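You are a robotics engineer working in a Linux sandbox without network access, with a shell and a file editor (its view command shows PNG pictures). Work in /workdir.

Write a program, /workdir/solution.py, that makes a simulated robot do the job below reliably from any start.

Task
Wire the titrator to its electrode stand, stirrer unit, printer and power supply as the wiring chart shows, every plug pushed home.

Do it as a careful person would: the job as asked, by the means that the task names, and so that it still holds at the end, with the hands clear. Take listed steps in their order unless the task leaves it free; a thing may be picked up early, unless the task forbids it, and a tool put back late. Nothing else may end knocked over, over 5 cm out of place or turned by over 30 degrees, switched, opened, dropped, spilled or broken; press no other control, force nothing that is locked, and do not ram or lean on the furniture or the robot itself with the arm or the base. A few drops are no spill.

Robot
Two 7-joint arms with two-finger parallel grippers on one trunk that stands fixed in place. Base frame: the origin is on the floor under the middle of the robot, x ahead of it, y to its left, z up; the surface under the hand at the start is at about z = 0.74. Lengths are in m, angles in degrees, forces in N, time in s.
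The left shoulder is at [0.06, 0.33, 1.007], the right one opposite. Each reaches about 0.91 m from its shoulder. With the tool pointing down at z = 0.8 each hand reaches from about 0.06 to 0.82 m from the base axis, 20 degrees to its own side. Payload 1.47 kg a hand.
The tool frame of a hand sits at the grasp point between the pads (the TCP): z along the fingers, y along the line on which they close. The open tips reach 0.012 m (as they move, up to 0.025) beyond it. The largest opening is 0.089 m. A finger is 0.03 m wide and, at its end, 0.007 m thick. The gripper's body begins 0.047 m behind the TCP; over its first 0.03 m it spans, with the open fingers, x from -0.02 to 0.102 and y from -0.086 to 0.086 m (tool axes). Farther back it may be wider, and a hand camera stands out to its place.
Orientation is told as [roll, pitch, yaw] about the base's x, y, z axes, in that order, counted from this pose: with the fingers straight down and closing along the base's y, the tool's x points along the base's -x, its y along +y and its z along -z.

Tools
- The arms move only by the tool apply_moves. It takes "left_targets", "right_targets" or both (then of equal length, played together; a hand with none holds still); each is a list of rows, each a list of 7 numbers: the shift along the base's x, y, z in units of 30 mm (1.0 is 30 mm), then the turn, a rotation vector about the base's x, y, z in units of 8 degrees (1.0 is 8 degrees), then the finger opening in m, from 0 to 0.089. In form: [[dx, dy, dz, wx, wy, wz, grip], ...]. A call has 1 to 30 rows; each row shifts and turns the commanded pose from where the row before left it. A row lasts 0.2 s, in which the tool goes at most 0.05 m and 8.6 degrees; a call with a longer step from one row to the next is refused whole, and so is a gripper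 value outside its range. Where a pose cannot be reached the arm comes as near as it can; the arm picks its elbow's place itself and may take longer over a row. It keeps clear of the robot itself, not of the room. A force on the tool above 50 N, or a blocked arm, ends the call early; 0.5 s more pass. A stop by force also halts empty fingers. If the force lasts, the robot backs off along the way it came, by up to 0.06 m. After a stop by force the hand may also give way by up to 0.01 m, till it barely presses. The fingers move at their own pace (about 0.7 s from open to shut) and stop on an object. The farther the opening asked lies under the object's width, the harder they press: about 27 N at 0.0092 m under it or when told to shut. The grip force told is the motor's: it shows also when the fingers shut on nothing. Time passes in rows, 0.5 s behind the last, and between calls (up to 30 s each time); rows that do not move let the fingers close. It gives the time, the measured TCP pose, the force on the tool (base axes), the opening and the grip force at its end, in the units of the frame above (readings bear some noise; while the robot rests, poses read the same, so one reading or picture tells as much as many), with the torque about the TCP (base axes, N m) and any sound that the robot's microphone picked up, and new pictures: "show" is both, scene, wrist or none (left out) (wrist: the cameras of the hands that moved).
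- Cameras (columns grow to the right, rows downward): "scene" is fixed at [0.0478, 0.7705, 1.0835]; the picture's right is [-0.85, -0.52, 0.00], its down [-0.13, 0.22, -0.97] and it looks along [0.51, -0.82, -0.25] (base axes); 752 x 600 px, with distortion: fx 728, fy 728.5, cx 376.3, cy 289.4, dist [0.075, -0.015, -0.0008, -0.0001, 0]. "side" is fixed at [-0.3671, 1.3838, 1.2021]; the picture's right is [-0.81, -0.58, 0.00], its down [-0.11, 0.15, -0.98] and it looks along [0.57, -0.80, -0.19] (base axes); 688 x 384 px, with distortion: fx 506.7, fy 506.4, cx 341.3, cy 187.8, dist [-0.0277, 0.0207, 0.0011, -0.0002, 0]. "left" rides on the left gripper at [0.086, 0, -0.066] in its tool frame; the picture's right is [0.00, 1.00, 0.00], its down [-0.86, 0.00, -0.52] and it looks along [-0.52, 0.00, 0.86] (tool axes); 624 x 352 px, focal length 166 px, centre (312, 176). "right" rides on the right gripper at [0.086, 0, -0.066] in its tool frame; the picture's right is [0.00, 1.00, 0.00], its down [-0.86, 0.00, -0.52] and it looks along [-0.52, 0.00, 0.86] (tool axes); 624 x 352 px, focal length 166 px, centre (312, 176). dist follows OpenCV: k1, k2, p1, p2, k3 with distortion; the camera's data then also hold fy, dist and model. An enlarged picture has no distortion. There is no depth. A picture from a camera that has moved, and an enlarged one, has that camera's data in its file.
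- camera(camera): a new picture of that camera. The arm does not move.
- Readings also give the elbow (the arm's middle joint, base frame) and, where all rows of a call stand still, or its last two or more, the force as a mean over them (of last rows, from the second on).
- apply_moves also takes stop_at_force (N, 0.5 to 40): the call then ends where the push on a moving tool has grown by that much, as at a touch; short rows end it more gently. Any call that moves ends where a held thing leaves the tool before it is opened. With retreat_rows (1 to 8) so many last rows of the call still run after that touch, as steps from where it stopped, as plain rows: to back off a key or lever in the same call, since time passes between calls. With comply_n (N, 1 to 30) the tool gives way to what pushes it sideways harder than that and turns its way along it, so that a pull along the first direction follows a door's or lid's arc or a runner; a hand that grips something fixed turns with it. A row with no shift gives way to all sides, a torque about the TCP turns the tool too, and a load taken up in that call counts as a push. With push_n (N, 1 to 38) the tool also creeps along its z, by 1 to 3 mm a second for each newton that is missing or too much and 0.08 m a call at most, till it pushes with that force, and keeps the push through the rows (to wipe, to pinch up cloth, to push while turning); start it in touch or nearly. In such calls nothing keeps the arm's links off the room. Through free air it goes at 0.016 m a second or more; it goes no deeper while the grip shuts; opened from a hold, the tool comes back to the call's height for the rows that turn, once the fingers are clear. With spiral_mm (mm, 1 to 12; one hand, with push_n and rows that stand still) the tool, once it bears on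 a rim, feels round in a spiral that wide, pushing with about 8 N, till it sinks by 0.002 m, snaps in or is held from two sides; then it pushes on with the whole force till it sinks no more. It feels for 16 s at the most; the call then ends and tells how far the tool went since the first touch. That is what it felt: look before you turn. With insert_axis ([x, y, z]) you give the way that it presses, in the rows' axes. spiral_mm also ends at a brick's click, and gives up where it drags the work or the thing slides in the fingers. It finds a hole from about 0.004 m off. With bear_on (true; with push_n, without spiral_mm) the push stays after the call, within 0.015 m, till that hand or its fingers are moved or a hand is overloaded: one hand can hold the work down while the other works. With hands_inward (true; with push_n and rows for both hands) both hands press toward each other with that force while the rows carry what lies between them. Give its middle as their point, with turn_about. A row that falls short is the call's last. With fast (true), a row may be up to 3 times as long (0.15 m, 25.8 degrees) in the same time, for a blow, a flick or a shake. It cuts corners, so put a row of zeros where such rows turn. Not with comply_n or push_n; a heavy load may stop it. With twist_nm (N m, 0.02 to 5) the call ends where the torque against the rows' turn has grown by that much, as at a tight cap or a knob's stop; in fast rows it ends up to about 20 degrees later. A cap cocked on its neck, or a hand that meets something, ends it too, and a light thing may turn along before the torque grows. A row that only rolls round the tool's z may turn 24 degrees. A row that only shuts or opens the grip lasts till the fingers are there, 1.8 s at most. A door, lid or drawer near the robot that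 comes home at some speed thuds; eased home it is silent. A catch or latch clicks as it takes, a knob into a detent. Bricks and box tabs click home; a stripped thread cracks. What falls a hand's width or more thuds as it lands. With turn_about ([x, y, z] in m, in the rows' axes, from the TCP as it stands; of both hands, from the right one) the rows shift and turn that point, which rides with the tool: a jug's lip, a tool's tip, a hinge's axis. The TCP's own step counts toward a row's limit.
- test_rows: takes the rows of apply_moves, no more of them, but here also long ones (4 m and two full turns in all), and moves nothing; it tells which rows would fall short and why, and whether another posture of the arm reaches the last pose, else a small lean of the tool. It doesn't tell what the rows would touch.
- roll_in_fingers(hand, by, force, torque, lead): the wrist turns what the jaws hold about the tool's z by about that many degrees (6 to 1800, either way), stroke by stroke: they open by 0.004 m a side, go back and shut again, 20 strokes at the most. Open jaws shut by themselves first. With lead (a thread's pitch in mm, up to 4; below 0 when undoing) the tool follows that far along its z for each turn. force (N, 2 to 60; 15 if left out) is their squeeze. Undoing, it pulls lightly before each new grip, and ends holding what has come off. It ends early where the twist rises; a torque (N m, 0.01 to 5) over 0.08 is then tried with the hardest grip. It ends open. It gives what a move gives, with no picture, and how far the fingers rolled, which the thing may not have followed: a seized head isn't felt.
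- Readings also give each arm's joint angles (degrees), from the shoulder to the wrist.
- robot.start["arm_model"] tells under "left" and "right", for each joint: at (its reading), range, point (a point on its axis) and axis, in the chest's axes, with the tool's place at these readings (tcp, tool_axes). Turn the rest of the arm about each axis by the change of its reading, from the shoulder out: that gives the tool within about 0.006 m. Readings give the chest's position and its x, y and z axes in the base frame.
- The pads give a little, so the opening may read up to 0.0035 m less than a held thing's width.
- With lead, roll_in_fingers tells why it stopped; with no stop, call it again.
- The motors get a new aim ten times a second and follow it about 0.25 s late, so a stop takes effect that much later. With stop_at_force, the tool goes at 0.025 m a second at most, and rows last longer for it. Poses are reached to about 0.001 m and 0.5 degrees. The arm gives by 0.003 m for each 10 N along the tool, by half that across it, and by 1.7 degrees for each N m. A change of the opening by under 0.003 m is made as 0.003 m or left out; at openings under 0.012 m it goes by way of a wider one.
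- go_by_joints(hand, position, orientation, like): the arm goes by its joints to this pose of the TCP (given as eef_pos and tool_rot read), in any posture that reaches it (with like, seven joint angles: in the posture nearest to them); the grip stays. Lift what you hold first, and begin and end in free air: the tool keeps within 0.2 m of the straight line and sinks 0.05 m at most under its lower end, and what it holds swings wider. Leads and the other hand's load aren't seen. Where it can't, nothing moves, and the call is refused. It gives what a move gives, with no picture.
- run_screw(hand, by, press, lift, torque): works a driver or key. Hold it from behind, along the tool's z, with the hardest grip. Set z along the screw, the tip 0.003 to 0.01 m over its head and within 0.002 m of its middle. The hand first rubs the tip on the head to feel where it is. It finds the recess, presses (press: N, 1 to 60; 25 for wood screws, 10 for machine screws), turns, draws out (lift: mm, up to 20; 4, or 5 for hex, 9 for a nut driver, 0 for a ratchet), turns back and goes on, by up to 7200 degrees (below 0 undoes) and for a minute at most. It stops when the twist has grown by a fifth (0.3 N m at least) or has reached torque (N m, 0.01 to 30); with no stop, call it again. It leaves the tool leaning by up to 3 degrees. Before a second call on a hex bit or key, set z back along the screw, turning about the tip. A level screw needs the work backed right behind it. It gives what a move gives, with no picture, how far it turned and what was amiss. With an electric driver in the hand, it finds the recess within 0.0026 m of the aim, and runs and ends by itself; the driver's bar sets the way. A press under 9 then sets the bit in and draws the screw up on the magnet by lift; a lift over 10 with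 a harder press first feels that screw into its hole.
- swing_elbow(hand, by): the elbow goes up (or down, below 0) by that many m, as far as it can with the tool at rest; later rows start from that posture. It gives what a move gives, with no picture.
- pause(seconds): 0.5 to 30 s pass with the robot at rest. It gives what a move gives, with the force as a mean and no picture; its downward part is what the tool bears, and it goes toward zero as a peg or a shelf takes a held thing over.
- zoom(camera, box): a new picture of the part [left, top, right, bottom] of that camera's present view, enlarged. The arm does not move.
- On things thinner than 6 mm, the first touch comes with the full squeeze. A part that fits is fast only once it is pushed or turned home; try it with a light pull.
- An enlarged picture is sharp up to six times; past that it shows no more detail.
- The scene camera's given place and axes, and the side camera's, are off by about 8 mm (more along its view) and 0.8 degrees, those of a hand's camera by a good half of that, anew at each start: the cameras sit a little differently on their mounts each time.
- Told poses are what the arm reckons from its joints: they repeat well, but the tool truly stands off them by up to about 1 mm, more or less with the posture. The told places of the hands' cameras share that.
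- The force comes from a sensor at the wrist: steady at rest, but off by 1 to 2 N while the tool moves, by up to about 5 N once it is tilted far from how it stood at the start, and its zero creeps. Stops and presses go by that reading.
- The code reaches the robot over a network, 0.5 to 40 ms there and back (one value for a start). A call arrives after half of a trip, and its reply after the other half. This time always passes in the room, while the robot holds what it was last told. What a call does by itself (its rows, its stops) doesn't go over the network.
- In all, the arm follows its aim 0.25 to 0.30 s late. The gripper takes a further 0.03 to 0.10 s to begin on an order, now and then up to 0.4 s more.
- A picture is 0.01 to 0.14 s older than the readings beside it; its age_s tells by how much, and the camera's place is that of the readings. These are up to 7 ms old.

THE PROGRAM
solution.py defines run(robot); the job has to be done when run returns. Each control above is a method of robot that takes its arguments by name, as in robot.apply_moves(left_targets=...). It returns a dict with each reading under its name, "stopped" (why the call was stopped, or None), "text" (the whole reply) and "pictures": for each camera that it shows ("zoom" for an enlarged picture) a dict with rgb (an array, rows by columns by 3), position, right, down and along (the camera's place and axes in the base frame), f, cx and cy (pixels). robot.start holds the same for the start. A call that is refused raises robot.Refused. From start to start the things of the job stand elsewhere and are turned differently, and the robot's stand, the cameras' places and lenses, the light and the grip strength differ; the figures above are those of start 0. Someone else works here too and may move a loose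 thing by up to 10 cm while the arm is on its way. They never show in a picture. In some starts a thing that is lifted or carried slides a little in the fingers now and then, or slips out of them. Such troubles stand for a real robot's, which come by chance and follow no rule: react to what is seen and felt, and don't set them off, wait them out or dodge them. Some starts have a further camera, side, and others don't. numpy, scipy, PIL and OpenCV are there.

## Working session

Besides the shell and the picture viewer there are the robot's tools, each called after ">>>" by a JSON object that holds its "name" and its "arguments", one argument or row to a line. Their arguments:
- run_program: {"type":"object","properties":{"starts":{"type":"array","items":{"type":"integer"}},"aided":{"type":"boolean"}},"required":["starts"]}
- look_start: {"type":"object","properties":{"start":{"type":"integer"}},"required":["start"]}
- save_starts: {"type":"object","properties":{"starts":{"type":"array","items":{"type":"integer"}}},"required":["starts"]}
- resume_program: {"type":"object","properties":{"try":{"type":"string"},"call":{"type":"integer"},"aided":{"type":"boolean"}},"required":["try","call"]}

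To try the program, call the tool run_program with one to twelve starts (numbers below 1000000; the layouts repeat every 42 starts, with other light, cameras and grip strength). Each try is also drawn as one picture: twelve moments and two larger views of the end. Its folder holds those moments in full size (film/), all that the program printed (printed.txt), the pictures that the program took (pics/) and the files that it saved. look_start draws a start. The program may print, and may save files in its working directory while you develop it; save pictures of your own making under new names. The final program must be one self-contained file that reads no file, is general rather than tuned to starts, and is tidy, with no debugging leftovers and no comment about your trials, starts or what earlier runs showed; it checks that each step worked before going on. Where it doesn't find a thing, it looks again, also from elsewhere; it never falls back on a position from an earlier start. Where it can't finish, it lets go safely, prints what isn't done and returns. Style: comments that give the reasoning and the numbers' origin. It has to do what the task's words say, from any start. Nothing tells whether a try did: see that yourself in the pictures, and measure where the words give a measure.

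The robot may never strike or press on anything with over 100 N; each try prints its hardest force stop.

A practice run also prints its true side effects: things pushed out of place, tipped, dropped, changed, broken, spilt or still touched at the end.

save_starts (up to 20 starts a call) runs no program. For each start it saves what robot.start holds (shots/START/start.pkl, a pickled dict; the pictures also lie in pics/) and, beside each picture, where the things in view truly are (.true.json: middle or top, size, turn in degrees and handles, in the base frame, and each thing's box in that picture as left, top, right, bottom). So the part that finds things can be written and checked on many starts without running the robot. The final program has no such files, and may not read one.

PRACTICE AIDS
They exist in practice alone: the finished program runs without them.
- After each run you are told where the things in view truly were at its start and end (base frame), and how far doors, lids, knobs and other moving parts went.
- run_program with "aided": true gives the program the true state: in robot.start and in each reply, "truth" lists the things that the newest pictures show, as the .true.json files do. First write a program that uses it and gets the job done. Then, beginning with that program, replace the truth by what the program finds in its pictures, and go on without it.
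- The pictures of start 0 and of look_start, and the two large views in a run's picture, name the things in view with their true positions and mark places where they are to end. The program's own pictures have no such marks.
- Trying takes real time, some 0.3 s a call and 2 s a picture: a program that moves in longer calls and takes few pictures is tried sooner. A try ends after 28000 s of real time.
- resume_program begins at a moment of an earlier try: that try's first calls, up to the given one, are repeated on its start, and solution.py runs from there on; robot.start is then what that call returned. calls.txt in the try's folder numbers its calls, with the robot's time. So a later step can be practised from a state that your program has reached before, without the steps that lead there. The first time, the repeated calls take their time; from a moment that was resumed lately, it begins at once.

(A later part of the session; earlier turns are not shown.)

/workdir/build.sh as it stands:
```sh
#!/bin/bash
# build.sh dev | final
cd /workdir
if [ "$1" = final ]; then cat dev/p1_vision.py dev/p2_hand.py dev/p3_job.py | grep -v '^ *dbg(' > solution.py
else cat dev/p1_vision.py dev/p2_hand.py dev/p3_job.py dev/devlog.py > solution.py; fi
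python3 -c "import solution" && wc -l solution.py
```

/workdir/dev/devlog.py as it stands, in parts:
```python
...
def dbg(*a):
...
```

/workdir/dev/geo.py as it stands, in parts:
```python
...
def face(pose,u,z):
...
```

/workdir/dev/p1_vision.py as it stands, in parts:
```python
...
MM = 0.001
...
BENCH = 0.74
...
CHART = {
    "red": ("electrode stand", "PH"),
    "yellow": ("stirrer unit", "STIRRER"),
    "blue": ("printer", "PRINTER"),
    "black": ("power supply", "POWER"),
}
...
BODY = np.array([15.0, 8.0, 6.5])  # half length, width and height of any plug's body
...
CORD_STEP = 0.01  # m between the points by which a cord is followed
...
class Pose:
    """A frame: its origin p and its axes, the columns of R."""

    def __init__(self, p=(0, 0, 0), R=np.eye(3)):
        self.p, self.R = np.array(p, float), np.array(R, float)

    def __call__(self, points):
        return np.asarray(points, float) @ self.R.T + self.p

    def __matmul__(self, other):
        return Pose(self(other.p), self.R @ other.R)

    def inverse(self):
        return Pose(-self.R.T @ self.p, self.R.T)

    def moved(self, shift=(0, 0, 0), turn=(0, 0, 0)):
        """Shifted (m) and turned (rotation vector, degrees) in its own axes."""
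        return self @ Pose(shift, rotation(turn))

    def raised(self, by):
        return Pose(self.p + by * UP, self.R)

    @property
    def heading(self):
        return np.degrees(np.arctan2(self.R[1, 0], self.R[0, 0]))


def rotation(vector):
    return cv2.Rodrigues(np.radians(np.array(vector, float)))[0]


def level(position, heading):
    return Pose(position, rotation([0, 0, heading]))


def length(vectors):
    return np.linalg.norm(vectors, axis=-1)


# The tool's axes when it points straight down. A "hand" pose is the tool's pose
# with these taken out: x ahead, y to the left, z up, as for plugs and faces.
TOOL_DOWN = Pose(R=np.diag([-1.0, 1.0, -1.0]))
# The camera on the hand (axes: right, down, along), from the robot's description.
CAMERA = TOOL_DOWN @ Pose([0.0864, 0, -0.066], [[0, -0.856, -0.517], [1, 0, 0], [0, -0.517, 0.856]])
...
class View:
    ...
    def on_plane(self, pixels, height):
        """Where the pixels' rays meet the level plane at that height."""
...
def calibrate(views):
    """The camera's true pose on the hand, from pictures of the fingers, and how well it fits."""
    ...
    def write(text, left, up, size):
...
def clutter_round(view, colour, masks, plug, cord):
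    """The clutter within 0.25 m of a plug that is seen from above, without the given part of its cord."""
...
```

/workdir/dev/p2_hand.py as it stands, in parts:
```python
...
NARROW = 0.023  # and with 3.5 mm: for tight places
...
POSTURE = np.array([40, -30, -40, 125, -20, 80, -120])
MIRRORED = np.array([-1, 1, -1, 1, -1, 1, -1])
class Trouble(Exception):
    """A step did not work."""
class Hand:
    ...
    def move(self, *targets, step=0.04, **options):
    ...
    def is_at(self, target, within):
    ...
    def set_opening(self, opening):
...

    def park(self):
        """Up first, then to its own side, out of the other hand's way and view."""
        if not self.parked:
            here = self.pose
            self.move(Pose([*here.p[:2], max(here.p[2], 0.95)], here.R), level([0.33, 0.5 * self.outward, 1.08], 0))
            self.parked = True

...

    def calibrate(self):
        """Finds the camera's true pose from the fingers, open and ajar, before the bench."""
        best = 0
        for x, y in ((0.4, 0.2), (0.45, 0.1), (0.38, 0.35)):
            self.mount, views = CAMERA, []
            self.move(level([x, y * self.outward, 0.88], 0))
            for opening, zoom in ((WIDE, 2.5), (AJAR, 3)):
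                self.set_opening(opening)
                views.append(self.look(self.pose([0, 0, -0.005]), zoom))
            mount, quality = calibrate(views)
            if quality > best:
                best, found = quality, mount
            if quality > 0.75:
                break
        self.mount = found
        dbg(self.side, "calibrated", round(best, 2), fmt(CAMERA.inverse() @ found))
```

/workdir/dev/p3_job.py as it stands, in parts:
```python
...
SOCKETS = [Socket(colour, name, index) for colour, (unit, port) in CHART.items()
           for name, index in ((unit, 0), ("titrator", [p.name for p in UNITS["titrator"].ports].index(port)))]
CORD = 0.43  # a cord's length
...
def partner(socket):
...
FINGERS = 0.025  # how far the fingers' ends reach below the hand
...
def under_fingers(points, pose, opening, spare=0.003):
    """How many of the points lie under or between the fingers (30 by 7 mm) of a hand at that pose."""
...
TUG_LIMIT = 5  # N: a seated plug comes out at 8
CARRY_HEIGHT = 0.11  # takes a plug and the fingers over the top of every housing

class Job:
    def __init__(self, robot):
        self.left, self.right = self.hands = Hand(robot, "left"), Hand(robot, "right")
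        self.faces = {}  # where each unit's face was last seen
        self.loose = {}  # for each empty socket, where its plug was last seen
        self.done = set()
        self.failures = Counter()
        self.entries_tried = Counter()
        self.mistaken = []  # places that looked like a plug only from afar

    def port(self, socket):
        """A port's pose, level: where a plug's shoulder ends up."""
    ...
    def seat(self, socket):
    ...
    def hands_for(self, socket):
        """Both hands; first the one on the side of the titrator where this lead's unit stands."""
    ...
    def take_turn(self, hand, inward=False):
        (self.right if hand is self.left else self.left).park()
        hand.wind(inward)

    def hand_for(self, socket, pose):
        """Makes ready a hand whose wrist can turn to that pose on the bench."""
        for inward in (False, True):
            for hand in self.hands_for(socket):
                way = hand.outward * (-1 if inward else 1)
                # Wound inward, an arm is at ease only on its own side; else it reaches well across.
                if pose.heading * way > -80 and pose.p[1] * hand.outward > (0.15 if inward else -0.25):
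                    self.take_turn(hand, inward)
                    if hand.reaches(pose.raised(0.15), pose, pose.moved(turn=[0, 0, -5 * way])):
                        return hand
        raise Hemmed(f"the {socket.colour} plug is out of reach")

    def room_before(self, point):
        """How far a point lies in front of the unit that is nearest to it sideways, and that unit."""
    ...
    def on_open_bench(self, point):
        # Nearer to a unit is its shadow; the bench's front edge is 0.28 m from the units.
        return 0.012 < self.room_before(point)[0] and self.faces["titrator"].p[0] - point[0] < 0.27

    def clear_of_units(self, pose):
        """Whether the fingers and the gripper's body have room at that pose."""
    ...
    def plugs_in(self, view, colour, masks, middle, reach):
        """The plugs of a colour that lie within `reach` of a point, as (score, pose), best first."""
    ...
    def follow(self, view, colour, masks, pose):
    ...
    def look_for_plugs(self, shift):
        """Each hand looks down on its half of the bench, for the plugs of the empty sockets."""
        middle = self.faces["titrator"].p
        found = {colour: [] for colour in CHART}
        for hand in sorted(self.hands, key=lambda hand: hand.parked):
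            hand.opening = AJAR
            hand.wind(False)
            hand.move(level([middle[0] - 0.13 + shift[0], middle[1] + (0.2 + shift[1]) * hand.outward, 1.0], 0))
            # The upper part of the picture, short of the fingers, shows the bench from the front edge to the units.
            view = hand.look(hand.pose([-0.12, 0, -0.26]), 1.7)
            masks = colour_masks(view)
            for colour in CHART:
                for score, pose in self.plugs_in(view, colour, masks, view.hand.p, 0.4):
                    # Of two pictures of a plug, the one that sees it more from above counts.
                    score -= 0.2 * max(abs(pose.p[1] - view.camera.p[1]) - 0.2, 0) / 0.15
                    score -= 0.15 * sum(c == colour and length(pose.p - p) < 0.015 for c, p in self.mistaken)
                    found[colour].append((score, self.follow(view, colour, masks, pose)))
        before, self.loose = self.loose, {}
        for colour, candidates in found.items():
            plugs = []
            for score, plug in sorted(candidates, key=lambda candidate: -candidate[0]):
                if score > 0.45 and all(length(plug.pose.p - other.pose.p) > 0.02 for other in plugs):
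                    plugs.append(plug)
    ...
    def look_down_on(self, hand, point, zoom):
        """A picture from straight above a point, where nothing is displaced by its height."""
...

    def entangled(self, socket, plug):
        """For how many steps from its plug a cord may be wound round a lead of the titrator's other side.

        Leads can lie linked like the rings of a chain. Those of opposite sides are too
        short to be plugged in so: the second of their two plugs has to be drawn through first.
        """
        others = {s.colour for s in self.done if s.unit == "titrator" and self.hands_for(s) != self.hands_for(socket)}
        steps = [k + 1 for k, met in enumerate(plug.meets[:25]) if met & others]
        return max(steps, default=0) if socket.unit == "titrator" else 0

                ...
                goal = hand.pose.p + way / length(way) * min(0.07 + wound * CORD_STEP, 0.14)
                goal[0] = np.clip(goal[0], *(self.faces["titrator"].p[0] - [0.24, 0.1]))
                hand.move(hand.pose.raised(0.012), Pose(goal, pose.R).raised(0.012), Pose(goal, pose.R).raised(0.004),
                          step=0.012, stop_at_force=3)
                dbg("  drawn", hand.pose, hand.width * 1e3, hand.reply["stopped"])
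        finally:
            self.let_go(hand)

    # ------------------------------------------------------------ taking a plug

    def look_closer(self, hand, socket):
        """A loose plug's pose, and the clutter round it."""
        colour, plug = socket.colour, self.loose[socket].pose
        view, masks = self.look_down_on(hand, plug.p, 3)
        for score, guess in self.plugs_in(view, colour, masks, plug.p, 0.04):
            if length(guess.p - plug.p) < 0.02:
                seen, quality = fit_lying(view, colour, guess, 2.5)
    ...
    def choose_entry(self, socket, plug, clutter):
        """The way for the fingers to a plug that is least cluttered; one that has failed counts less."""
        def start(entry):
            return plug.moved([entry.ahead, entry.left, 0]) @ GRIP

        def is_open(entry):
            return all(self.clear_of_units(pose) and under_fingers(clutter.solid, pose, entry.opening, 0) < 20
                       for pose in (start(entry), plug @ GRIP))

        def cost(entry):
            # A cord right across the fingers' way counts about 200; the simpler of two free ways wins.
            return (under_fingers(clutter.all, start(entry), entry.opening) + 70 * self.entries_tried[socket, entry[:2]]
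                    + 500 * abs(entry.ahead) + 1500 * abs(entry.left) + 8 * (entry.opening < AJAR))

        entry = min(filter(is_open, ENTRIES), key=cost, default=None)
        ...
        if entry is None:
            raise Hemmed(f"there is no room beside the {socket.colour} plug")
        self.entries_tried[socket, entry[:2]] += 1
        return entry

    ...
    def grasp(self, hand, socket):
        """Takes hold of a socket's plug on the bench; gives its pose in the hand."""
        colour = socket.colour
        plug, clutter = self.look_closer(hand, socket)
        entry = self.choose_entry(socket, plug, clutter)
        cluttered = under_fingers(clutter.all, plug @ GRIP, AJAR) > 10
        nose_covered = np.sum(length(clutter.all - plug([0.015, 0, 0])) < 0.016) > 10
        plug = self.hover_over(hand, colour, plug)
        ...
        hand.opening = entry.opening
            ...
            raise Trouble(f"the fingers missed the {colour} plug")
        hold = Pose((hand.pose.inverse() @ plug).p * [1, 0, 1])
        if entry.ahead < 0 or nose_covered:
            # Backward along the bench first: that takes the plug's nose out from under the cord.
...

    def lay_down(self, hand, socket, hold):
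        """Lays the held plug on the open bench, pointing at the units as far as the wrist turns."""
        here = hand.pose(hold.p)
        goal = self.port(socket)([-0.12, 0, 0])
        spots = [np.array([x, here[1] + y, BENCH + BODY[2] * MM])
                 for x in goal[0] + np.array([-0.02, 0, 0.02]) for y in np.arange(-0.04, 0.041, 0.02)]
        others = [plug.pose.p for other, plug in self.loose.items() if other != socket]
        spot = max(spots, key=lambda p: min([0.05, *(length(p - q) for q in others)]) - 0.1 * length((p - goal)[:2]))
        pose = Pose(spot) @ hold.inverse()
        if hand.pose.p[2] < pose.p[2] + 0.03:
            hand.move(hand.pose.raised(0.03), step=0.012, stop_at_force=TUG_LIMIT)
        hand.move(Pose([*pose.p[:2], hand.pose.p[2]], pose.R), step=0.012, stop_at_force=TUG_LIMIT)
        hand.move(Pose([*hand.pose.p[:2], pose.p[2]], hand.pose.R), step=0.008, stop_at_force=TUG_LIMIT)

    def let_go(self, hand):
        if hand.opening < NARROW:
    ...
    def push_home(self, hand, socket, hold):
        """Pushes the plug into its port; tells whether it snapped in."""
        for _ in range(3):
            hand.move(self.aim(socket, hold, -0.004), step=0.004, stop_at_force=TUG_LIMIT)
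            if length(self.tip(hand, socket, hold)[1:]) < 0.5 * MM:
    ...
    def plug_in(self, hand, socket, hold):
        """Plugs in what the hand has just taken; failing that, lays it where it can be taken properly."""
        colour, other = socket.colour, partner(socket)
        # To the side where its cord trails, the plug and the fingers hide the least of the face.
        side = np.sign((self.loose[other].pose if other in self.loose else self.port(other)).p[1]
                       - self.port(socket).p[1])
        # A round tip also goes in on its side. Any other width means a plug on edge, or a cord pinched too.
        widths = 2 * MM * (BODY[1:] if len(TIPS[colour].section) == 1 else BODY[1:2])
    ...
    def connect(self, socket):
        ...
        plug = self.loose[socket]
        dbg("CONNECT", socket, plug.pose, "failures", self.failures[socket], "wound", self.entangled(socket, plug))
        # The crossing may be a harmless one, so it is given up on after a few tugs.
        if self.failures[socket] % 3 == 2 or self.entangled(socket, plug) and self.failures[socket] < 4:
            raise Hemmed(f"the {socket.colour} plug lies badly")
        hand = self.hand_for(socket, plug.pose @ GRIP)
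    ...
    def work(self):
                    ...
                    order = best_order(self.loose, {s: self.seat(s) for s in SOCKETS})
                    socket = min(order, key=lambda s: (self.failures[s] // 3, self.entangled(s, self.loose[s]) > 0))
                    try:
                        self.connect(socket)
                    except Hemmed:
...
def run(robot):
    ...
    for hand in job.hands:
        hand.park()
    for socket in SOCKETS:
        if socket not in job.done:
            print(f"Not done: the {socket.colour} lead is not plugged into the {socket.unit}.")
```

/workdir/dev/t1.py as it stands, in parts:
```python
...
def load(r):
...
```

View /workdir/v/m1.png

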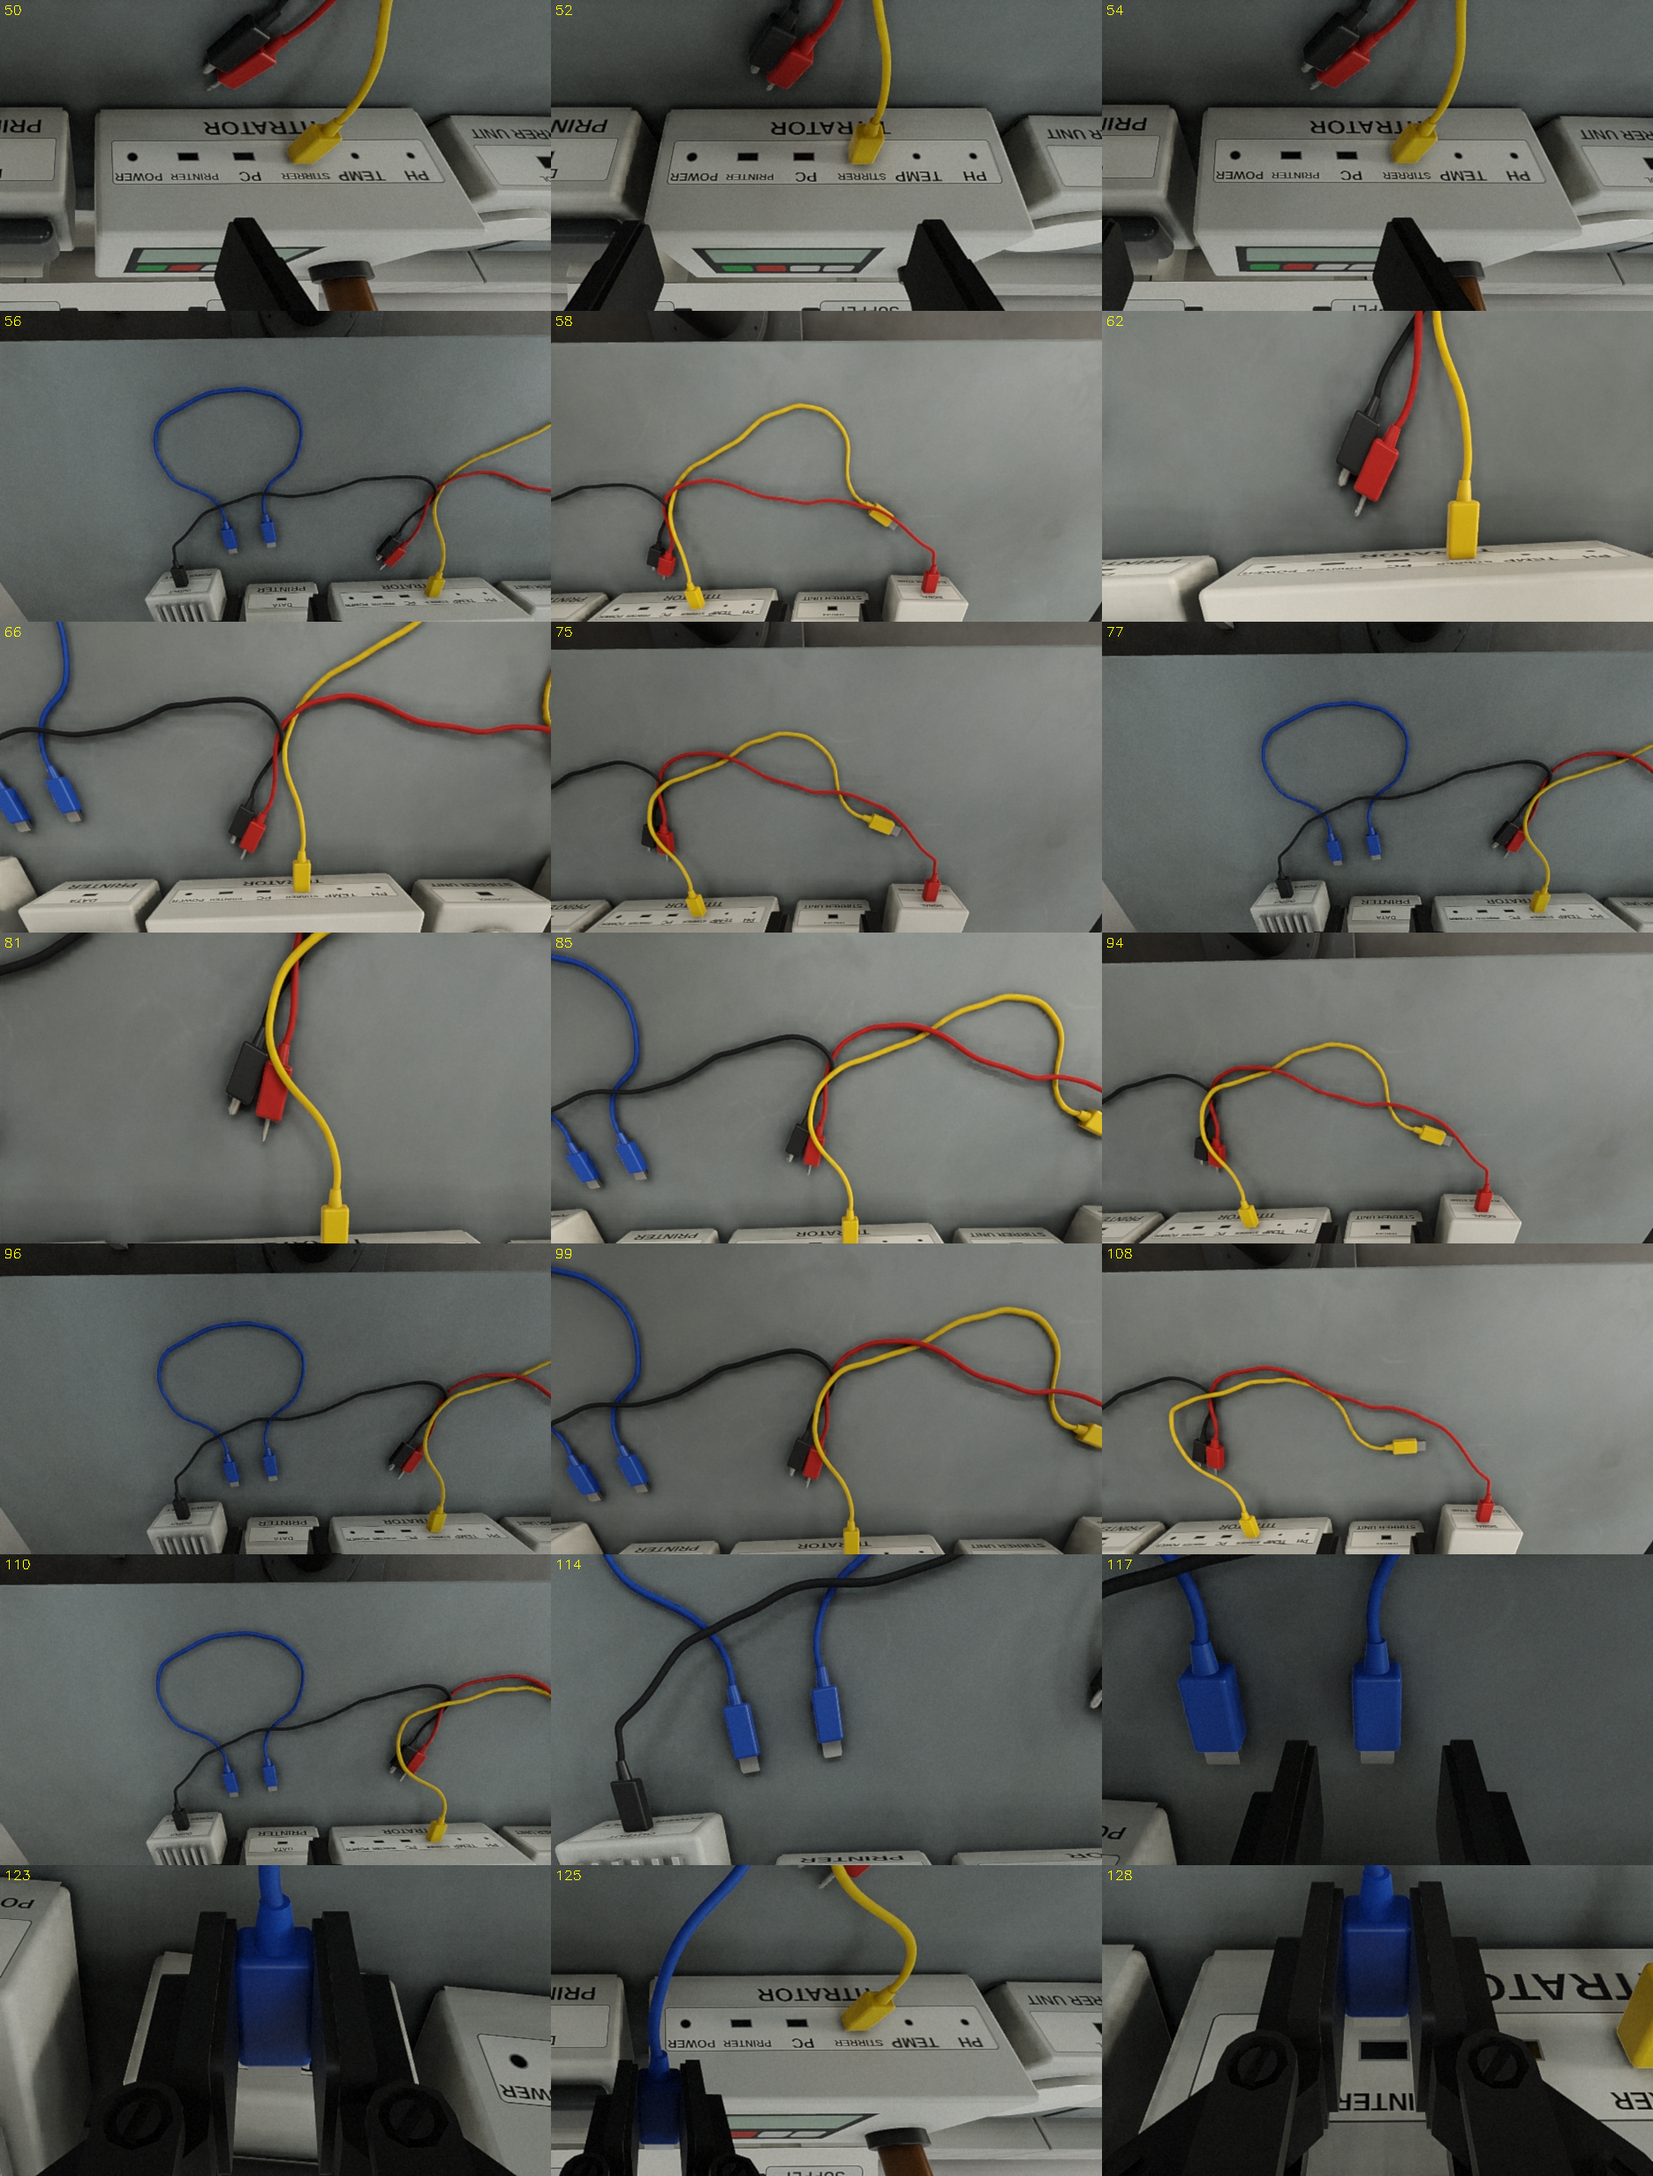

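```bash
cd /workdir && cat > dev/t21.py <<'E'
import sys,pickle,numpy as np
np.set_printoptions(precision=2,suppress=True,linewidth=220)
log=pickle.load(open('runs/'+sys.argv[1]+'/calls.pkl','rb'))
for h in sys.argv[2:]:
    last=None
    for i,(n,kw,r) in enumerate(log):
        if isinstance(r,dict) and h+'_joint angles' in r:
            p=np.array(r[h+'_eef_pos'])
            if p[2]>0.99 and (last is None or np.linalg.norm(p-last)>0.01):
                print(h,i,n[:5],p,np.round(r[h+'_tool_rot']),np.round(r[h+'_joint angles']),np.array(r[h+'_elbow']))
            last=p
print([(j['at'],j['range']) for j in log[0][2]['arm_model']['left']['joints']] if 'joints' in log[0][2]['arm_model']['left'] else log[0][2]['arm_model']['left'])
E
python3 dev/t21.py 014_start16 right | head -50
```

```text
right 0 start [ 0.38 -0.1   1.  ] [-0.  0.  0.] [  95.  -25.  -51.  126.  -20.   72. -127.] [ 0.11 -0.42  1.29]
right 1 apply [ 0.33 -0.5   1.08] [ 0. -0.  0.] [  59.  -69.  -45.  122.  -45.  112. -161.] [-0.04 -0.57  1.15]
right 27 apply [ 0.33 -0.5   1.08] [0. 0. 0.] [  60.  -70.  -45.  122.  -45.  113. -160.] [-0.04 -0.58  1.14]
right 55 apply [ 0.38 -0.1   1.  ] [ 0. -0. -0.] [ 120.  -52.  -62.  125.  -44.   86. -106.] [ 0.21 -0.49  1.21]
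right 59 apply [ 0.33 -0.5   1.08] [-0.  0.  0.] [  77.  -84.  -40.  119.  -54.  128. -148.] [ 0.03 -0.62  1.08]
right 76 apply [ 0.38 -0.1   1.  ] [-1.  0.  0.] [ 121.  -50.  -63.  124.  -43.   87. -107.] [ 0.21 -0.49  1.21]
right 78 apply [ 0.33 -0.5   1.08] [ 0. -0. -0.] [  77.  -84.  -40.  119.  -53.  128. -148.] [ 0.03 -0.62  1.08]
right 95 apply [ 0.38 -0.1   1.  ] [-0.  0.  0.] [ 121.  -50.  -63.  124.  -43.   87. -107.] [ 0.21 -0.49  1.21]
right 97 apply [ 0.33 -0.5   1.08] [ 0. -0.  0.] [  77.  -83.  -40.  119.  -53.  128. -148.] [ 0.03 -0.62  1.08]
right 109 apply [ 0.38 -0.1   1.  ] [ 0. -0.  0.] [ 120.  -51.  -62.  125.  -43.   86. -107.] [ 0.21 -0.49  1.21]
right 113 apply [ 0.51 -0.11  1.  ] [-0.  0.  0.] [ 135.  -48.  -82.  102.  -48.   88. -120.] [ 0.25 -0.44  1.21]
right 141 apply [ 0.38 -0.1   1.  ] [ 0. -0.  0.] [ 121.  -52.  -63.  124.  -44.   87. -106.] [ 0.21 -0.49  1.21]
right 145 apply [ 0.33 -0.5   1.08] [0. 0. 0.] [  77.  -84.  -40.  119.  -53.  128. -148.] [ 0.03 -0.62  1.08]
right 178 apply [ 0.38 -0.1   1.  ] [-0.  0.  0.] [ 121.  -50.  -63.  124.  -43.   87. -107.] [ 0.21 -0.49  1.21]
right 182 apply [0.5  0.06 1.  ] [0. 0. 0.] [ 172.  -48. -100.   80.  -47.   89. -112.] [ 0.29 -0.31  1.2 ]
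right 184 apply [0.5  0.06 1.05] [ 0. -0.  0.] [ 175.  -46.  -99.   72.  -45.   96. -114.] [ 0.28 -0.3   1.21]
right 186 apply [0.43 0.09 1.  ] [ 0. -0. -0.] [ 173.  -46.  -97.   87.  -45.   87. -104.] [ 0.28 -0.3   1.21]
right 195 apply [ 0.38 -0.1   1.  ] [ 0. -0.  0.] [133. -70. -60. 122. -57. 102. -96.] [ 0.28 -0.49  1.13]
right 201 apply [ 0.53 -0.16  1.  ] [ 0.  0. -0.] [ 136.  -70.  -69.  101.  -65.  105. -116.] [ 0.29 -0.48  1.13]
right 230 apply [ 0.38 -0.1   1.  ] [-0. -0.  0.] [130. -66. -61. 122. -54.  99. -98.] [ 0.26 -0.49  1.15]
right 234 apply [ 0.33 -0.5   1.08] [-0.  0.  0.] [  88.  -91.  -34.  117.  -57.  138. -140.] [ 0.08 -0.62  1.05]
right 267 apply [ 0.38 -0.1   1.  ] [-0.  0.  0.] [130. -66. -61. 122. -54.  98. -99.] [ 0.26 -0.5   1.15]
right 271 apply [0.48 0.03 1.  ] [-0.  0. -0.] [ 163.  -58.  -84.   88.  -58.   97. -105.] [ 0.31 -0.35  1.17]
right 286 apply [ 0.38 -0.1   1.  ] [0. 0. 0.] [ 128.  -62.  -62.  123.  -52.   95. -100.] [ 0.25 -0.5   1.17]
right 290 apply [ 0.33 -0.5   1.08] [-0.  0. -0.] [  85.  -89.  -36.  118.  -56.  135. -142.] [ 0.06 -0.62  1.05]
right 305 apply [ 0.38 -0.1   1.  ] [ 0.  0. -0.] [ 127.  -62.  -62.  123.  -51.   95. -101.] [ 0.25 -0.5   1.17]
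right 307 apply [ 0.33 -0.5   1.08] [-0.  0. -0.] [  85.  -89.  -36.  118.  -56.  135. -142.] [ 0.06 -0.62  1.05]
right 319 apply [ 0.38 -0.1   1.  ] [ 0.  0. -0.] [ 127.  -62.  -62.  123.  -51.   95. -101.] [ 0.25 -0.5   1.17]
right 321 apply [ 0.33 -0.5   1.08] [-0.  0. -0.] [  84.  -89.  -36.  118.  -56.  135. -142.] [ 0.06 -0.62  1.06]
right 334 apply [ 0.38 -0.1   1.  ] [ 0.  0. -0.] [ 127.  -61.  -62.  123.  -51.   95. -101.] [ 0.24 -0.5   1.17]
right 336 apply [ 0.33 -0.5   1.08] [-0.  0. -0.] [  84.  -88.  -36.  118.  -56.  134. -143.] [ 0.06 -0.62  1.06]
right 349 apply [ 0.38 -0.1   1.  ] [ 0.  0. -0.] [ 127.  -61.  -62.  123.  -51.   94. -101.] [ 0.24 -0.5   1.17]
right 351 apply [ 0.33 -0.5   1.08] [-0.  0. -0.] [  84.  -88.  -36.  118.  -56.  134. -143.] [ 0.06 -0.62  1.06]
right 363 apply [ 0.38 -0.1   1.  ] [ 0.  0. -0.] [ 127.  -60.  -62.  123.  -50.   94. -101.] [ 0.24 -0.5   1.17]
right 365 apply [ 0.33 -0.5   1.08] [ 0.  0. -0.] [  83.  -88.  -37.  118.  -56.  134. -144.] [ 0.06 -0.62  1.06]
right 427 apply [ 0.33 -0.5   1.08] [ 0. -0.  0.] [ 101.  -99.  -26.  116.  -60.  150. -131.] [ 0.14 -0.62  1.01]
{'at': [-58.79, -10.56, 40.62, 104.72, 6.89, 83.37, 160.59], 'range': [[-175.0, 175.0], [-116.0, 118.0], [-175.0, 175.0], [-3.0, 181.0], [-175.0, 175.0], [-95.0, 178.0], [-175.0, 175.0]], 'point': [[0.06, 0.33, 0.0], [0.06, 0.33, 0.0], [0.0322, 0.2841, 0.288], [0.0817, 0.2999, 0.2953], [0.4139, 0.4074, 0.3323], [0.4139, 0.4074, 0.3323], [0.4856, 0.4327, 0.2353]], 'axis': [[0.0, 0.0, -1.0], [-0.8553, 0.5181, 0.0], [0.095, 0.1568, -0.9831], [-0.3177, 0.9407, 0.1193], [-0.9366, -0.3309, 0.1152], [-0.3331, 0.9429, 0.0001], [-0.0002, -0.0002, 1.0]], 'slides': [False, False, False, False, False, False, False], 'tcp': [0.4857, 0.4327, 0.0855], 'tool_axes': [[-1.0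, -0.0009, -0.0002], [-0.0009, 1.0, 0.0002], [0.0002, 0.0002, -1.0]]}
```

```bash
cd /workdir && cp dev/p3_job.py dev/p3_job_014.py && cp dev/p2_hand.py dev/p2_hand_014.py && python3 - <<'E'
import re
def sub(path, old, new):
    s=open(path).read(); assert s.count(old)==1,(path,old[:60],s.count(old)); open(path,'w').write(s.replace(old,new))
H='dev/p2_hand.py'; J='dev/p3_job.py'; V='dev/p1_vision.py'
s=open(H).read()
a=s.index('    def park(self):'); b=s.index('    def calibrate(self):')
s=s[:a]+'''    @property
    def berth(self):
        """A pose at the arm's own side, out of the other hand's way and view, well off the wrist's stop."""
        return level([0.33, 0.5 * self.outward, 1.08], 45 * self.outward if self.turns_inward is False else 0)

    def park(self):
        if not self.parked:
            here = self.pose
            self.move(Pose([*here.p[:2], max(here.p[2], 0.95)], here.R), self.berth)
            self.parked = True

    def wind(self, inward):
        """Takes the posture from which the hand turns far inward, or outward; in use, the elbow sags from it."""
        self.park()
        self.turns_inward = inward
        self.reply = self.robot.go_by_joints(
            hand=self.side, position=self.berth.p.tolist(), orientation=[0, 0, float(self.berth.heading)],
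            like=(POSTURE * (MIRRORED if inward else 1)).tolist())
        dbg(self.side, "wound", inward, np.round(self.reply[self.side + "_joint angles"]), self.reply["stopped"] or "")

'''+s[b:]
open(H,'w').write(s)
sub(J,'''        hand.wind(inward)

''','''        if hand.parked or hand.turns_inward != inward:
            hand.wind(inward)

''')
sub(J,'''                    self.take_turn(hand, inward)
''','''                    hand.park()
                    self.take_turn(hand, inward)
''')
sub(J,'''            hand.wind(False)
            hand.move(level([middle''','''            if hand.turns_inward:
                hand.wind(False)
            hand.move(level([middle''')
sub(J,'''        found = {colour: [] for colour in CHART}
''','''        found = {colour: [] for colour in CHART}
        self.leads = {colour: np.zeros((0, 3)) for colour in CHART}
''')
sub(J,'''            for colour in CHART:
                for score, pose in self.plugs_in(view''','''            for colour in CHART:
                points = view.on_plane(np.argwhere(masks[colour] > 0.5)[::5, ::-1], BENCH)
                self.leads[colour] = np.vstack([self.leads[colour], points[middle[0] - points[:, 0] < BENCH_DEPTH]])
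                for score, pose in self.plugs_in(view''')
sub(J,'''        # Nearer to a unit is its shadow; the bench's front edge is 0.28 m from the units.
        return 0.012 < self.room_before(point)[0] and self.faces["titrator"].p[0] - point[0] < 0.27
''','''        # Nearer to a unit than 12 mm is its shadow.
        return 0.012 < self.room_before(point)[0] and self.faces["titrator"].p[0] - point[0] < BENCH_DEPTH

    def spots(self, near, reach):
        """Places for a plug's axis, well clear of units and bench edge, up to `reach` left and right of a point."""
        return np.array([[self.faces["titrator"].p[0] - before, near[1] + aside, BENCH + BODY[2] * MM]
                         for before in np.arange(0.1, 0.21, 0.02) for aside in np.arange(-reach, reach + MM, 0.02)])

    def other_end(self, socket):
        """The pose of the plug at the other end of this socket's lead."""
        other = partner(socket)
        return self.loose[other].pose if other in self.loose else self.seat(other)
''')
sub(J,'''CARRY_HEIGHT = 0.11''','''BENCH_DEPTH = 0.27  # from the titrator to just short of the bench's front edge
CARRY_HEIGHT = 0.11''')
sub(J,'''        self.done = set()
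        self.failures = Counter()
        self.entries_tried = Counter()
''','''        self.leads = {}  # for each colour, points of the bench on which that lead was last seen
        self.done = set()
        self.failures = Counter()
        self.entries_tried = {socket: Counter() for socket in SOCKETS}  # since its plug was last moved
        self.pinches_tried = Counter()
''')
s=open(J).read()
a=s.index('    def entangled(self'); b=s.index('    # ------------------------------------------------------------ taking a plug')
s=s[:a]+'''    def entangled(self, socket, plug, among):
        """For how many steps from its plug a cord may be wound round a lead of the titrator's other side.

        Leads can lie linked like the rings of a chain. Those of opposite sides are too
        short to be plugged in so: the second of their two plugs has to be drawn through first.
        Only the leads count whose titrator end is `among` these sockets.
        """
        others = {s.colour for s in among if s.unit == "titrator" and self.hands_for(s) != self.hands_for(socket)}
        steps = [k + 1 for k, met in enumerate(plug.meets[:25]) if met & others]
        return max(steps, default=0) if socket.unit == "titrator" else 0

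    def choose_pinch(self, hand, socket):
        """Where to pinch a plug's cord, just past any tangle, and where to draw it: two poses of the hand."""
        colour, plug = socket.colour, self.loose[socket]
        middle = plug.cord[min(self.entangled(socket, plug, SOCKETS) + 5, len(plug.cord) - 1)]
        view, masks = self.look_down_on(hand, middle, 2)
        plug = self.follow(view, colour, masks, plug.pose)
        wound = self.entangled(socket, plug, SOCKETS)
        clutter = clutter_round(view, colour, masks, plug.pose, plug.cord[:wound + 18])
        pinches = []
        for k in range(2, min(wound + 15, len(plug.cord) - 1)):
            run = plug.cord[k + 1] - plug.cord[k - 1]
            # Of the two headings along the cord, the one that the wrist turns to.
            heading = ((np.degrees(np.arctan2(run[1], run[0])) * hand.outward + 30) % 180 - 30) * hand.outward
            pose = level([*plug.cord[k, :2], BENCH + FINGERS], heading)
            if self.clear_of_units(pose) and self.on_open_bench(pose.p):
                cost = (under_fingers(clutter.all, pose, NARROW) + 4 * k + 500 * (k < wound + 2)
                        + 60 * self.pinches_tried[socket, k // 3])
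                pinches.append((cost, k, pose))
        if not pinches:
            raise Trouble(f"the {colour} cord is not to be got at")
        cost, k, pose = min(pinches)
        self.pinches_tried[socket, k // 3] += 1
        # Far enough for the plug (50 mm long) to pass the tangle; not so far that the cord pulls at its other end.
        spots = self.spots(pose.p, 0.24)
        short = np.abs(length(spots - plug.cord[wound if wound < k else 0]) - k * CORD_STEP - 0.07)
        taut = np.maximum(length(spots - self.other_end(socket)([-0.06, 0, 0])) - (CORD - k * CORD_STEP - 0.06), 0)
        goal = spots[np.argmin(short + 5 * taut + 0.4 * length(spots - pose.p))]
        dbg("DRAW", hand.side, socket, plug.pose, "wound", wound, "at", k, "cost", cost, pose, "to", goal * 1e3)
        return pose, Pose([*goal[:2], pose.p[2]], pose.R)

    def draw_free(self, socket):
        """Pinches a plug's cord where that lies free, and draws the plug away by it."""
        hand = self.hands_for(socket)[0]
        hand.park()
        self.take_turn(hand)
        pinch, goal = self.choose_pinch(hand, socket)
        self.entries_tried[socket].clear()
        hand.opening = NARROW
        hand.move(pinch.raised(0.15), pinch.raised(0.06))
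        try:
            hand.move(pinch.raised(-0.002), step=0.005, stop_at_force=3)
            dbg("  down", pinch.inverse() @ hand.pose, bool(hand.reply["stopped"]))
            if hand.is_at(pinch, 0.006):
                hand.set_opening(0)
                dbg("  pinched", hand.width * 1e3)
                hand.move(hand.pose.raised(0.012), goal.raised(0.012), goal.raised(0.004), step=0.012, stop_at_force=3)
                dbg("  drawn", hand.pose, hand.width * 1e3, (hand.reply["stopped"] or "")[:60])
        finally:
            self.let_go(hand)

'''+s[b:]
a=s.index('    def lay_down(self'); b=s.index('    def let_go(self')
s=s[:a]+'''    def lay_down(self, hand, socket, hold):
        """Lays the held plug where no other lead is, pointing at the units as far as the wrist turns."""
        spots = self.spots(hand.pose(hold.p), 0.08)
        others = np.vstack([points for colour, points in self.leads.items() if colour != socket.colour])
        room = np.array([length(others - spot).min(initial=0.05) for spot in spots])
        taut = np.maximum(length(spots - self.other_end(socket).p) - (CORD - 0.1), 0)
        pose = Pose(spots[np.argmax(room - taut - 0.1 * length(spots - self.port(socket).p))]) @ hold.inverse()
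        dbg("  lay down", pose)
        if hand.pose.p[2] < pose.p[2] + 0.05:
            hand.move(Pose([*hand.pose.p[:2], pose.p[2] + 0.05], hand.pose.R), step=0.012, stop_at_force=TUG_LIMIT)
        hand.move(Pose([*pose.p[:2], hand.pose.p[2]], pose.R), step=0.012, stop_at_force=TUG_LIMIT)
        hand.move(Pose([*hand.pose.p[:2], pose.p[2]], hand.pose.R), step=0.008, stop_at_force=TUG_LIMIT)
        self.entries_tried[socket].clear()

'''+s[b:]
open(J,'w').write(s)
sub(J,'''            return (under_fingers(clutter.all, start(entry), entry.opening) + 70 * self.entries_tried[socket, entry[:2]]
''','''            return (under_fingers(clutter.all, start(entry), entry.opening) + 70 * self.entries_tried[socket][entry[:2]]
''')
sub(J,'self.entries_tried[socket, entry[:2]] += 1','self.entries_tried[socket][entry[:2]] += 1')
sub(J,'''        colour, other = socket.colour, partner(socket)
        # To the side where its cord trails, the plug and the fingers hide the least of the face.
        side = np.sign((self.loose[other].pose if other in self.loose else self.port(other)).p[1]
                       - self.port(socket).p[1])
''','''        colour = socket.colour
        # To the side where its cord trails, the plug and the fingers hide the least of the face.
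        side = np.copysign(1, self.other_end(socket).p[1] - self.port(socket).p[1])
''')
sub(J,'''            for _ in range(3):
                self.find_face''','''            # A plug that lay on a cord is held askew, and its pitch is then hard to tell from its depth.
            if abs(hold.R[2, 0]) > np.sin(np.radians(5)) and self.failures[socket] % 2 == 0:
                raise Trouble(f"the {colour} plug is tilted in the fingers")
            for _ in range(3):
                self.find_face''')
sub(J,'''        dbg("CONNECT", socket, plug.pose, "failures", self.failures[socket], "wound", self.entangled(socket, plug))
        # The crossing may be a harmless one, so it is given up on after a few tugs.
        if self.failures[socket] % 3 == 2 or self.entangled(socket, plug) and self.failures[socket] < 4:
''','''        dbg("CONNECT", socket, plug.pose, "failures", self.failures[socket], "wound", self.entangled(socket, plug, self.done))
        # The crossing may be a harmless one, so it is given up on after a few tugs.
        wound = self.entangled(socket, plug, self.done) and self.failures[socket] % 6 < 4
        if wound or sum(self.entries_tried[socket].values()) >= 2:
''')
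sub(J,'''                    socket = min(order, key=lambda s: (self.failures[s] // 3, self.entangled(s, self.loose[s]) > 0))
''','''                    socket = min(order, key=lambda s: (self.failures[s] // 3,
                                                       self.entangled(s, self.loose[s], self.done) > 0))
''')
E
./build.sh dev
```

```text
1533 solution.py
```

```bash
cd /workdir && cat > dev/sub.py <<'E'
H='dev/p2_hand.py'; J='dev/p3_job.py'; V='dev/p1_vision.py'
def sub(path, old, new):
    s=open(path).read(); assert s.count(old)==1,(path,old[:60],s.count(old)); open(path,'w').write(s.replace(old,new))
def block(path, start, end, new):
    s=open(path).read(); assert s.count(start)==1,(start,s.count(start)); a=s.index(start); b=s.index(end,a+1) if end else len(s)
    open(path,'w').write(s[:a]+new+s[b:])
E
PYTHONPATH=dev python3 - <<'E'
from sub import *
sub(J,'''        pinch, goal = self.choose_pinch(hand, socket)
        self.entries_tried[socket].clear()
''','''        self.entries_tried[socket].clear()
        pinch, goal = self.choose_pinch(hand, socket)
''')
sub(J,'''step=0.008, stop_at_force=TUG_LIMIT)
        self.entries_tried[socket].clear()
''','''step=0.008, stop_at_force=TUG_LIMIT)
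''')
sub(J,'''        hold = Pose((hand.pose.inverse() @ plug).p * [1, 0, 1])
''','''        self.entries_tried[socket].clear()
        hold = Pose((hand.pose.inverse() @ plug).p * [1, 0, 1])
''')
E
./build.sh dev
```

```text
1533 solution.py
```

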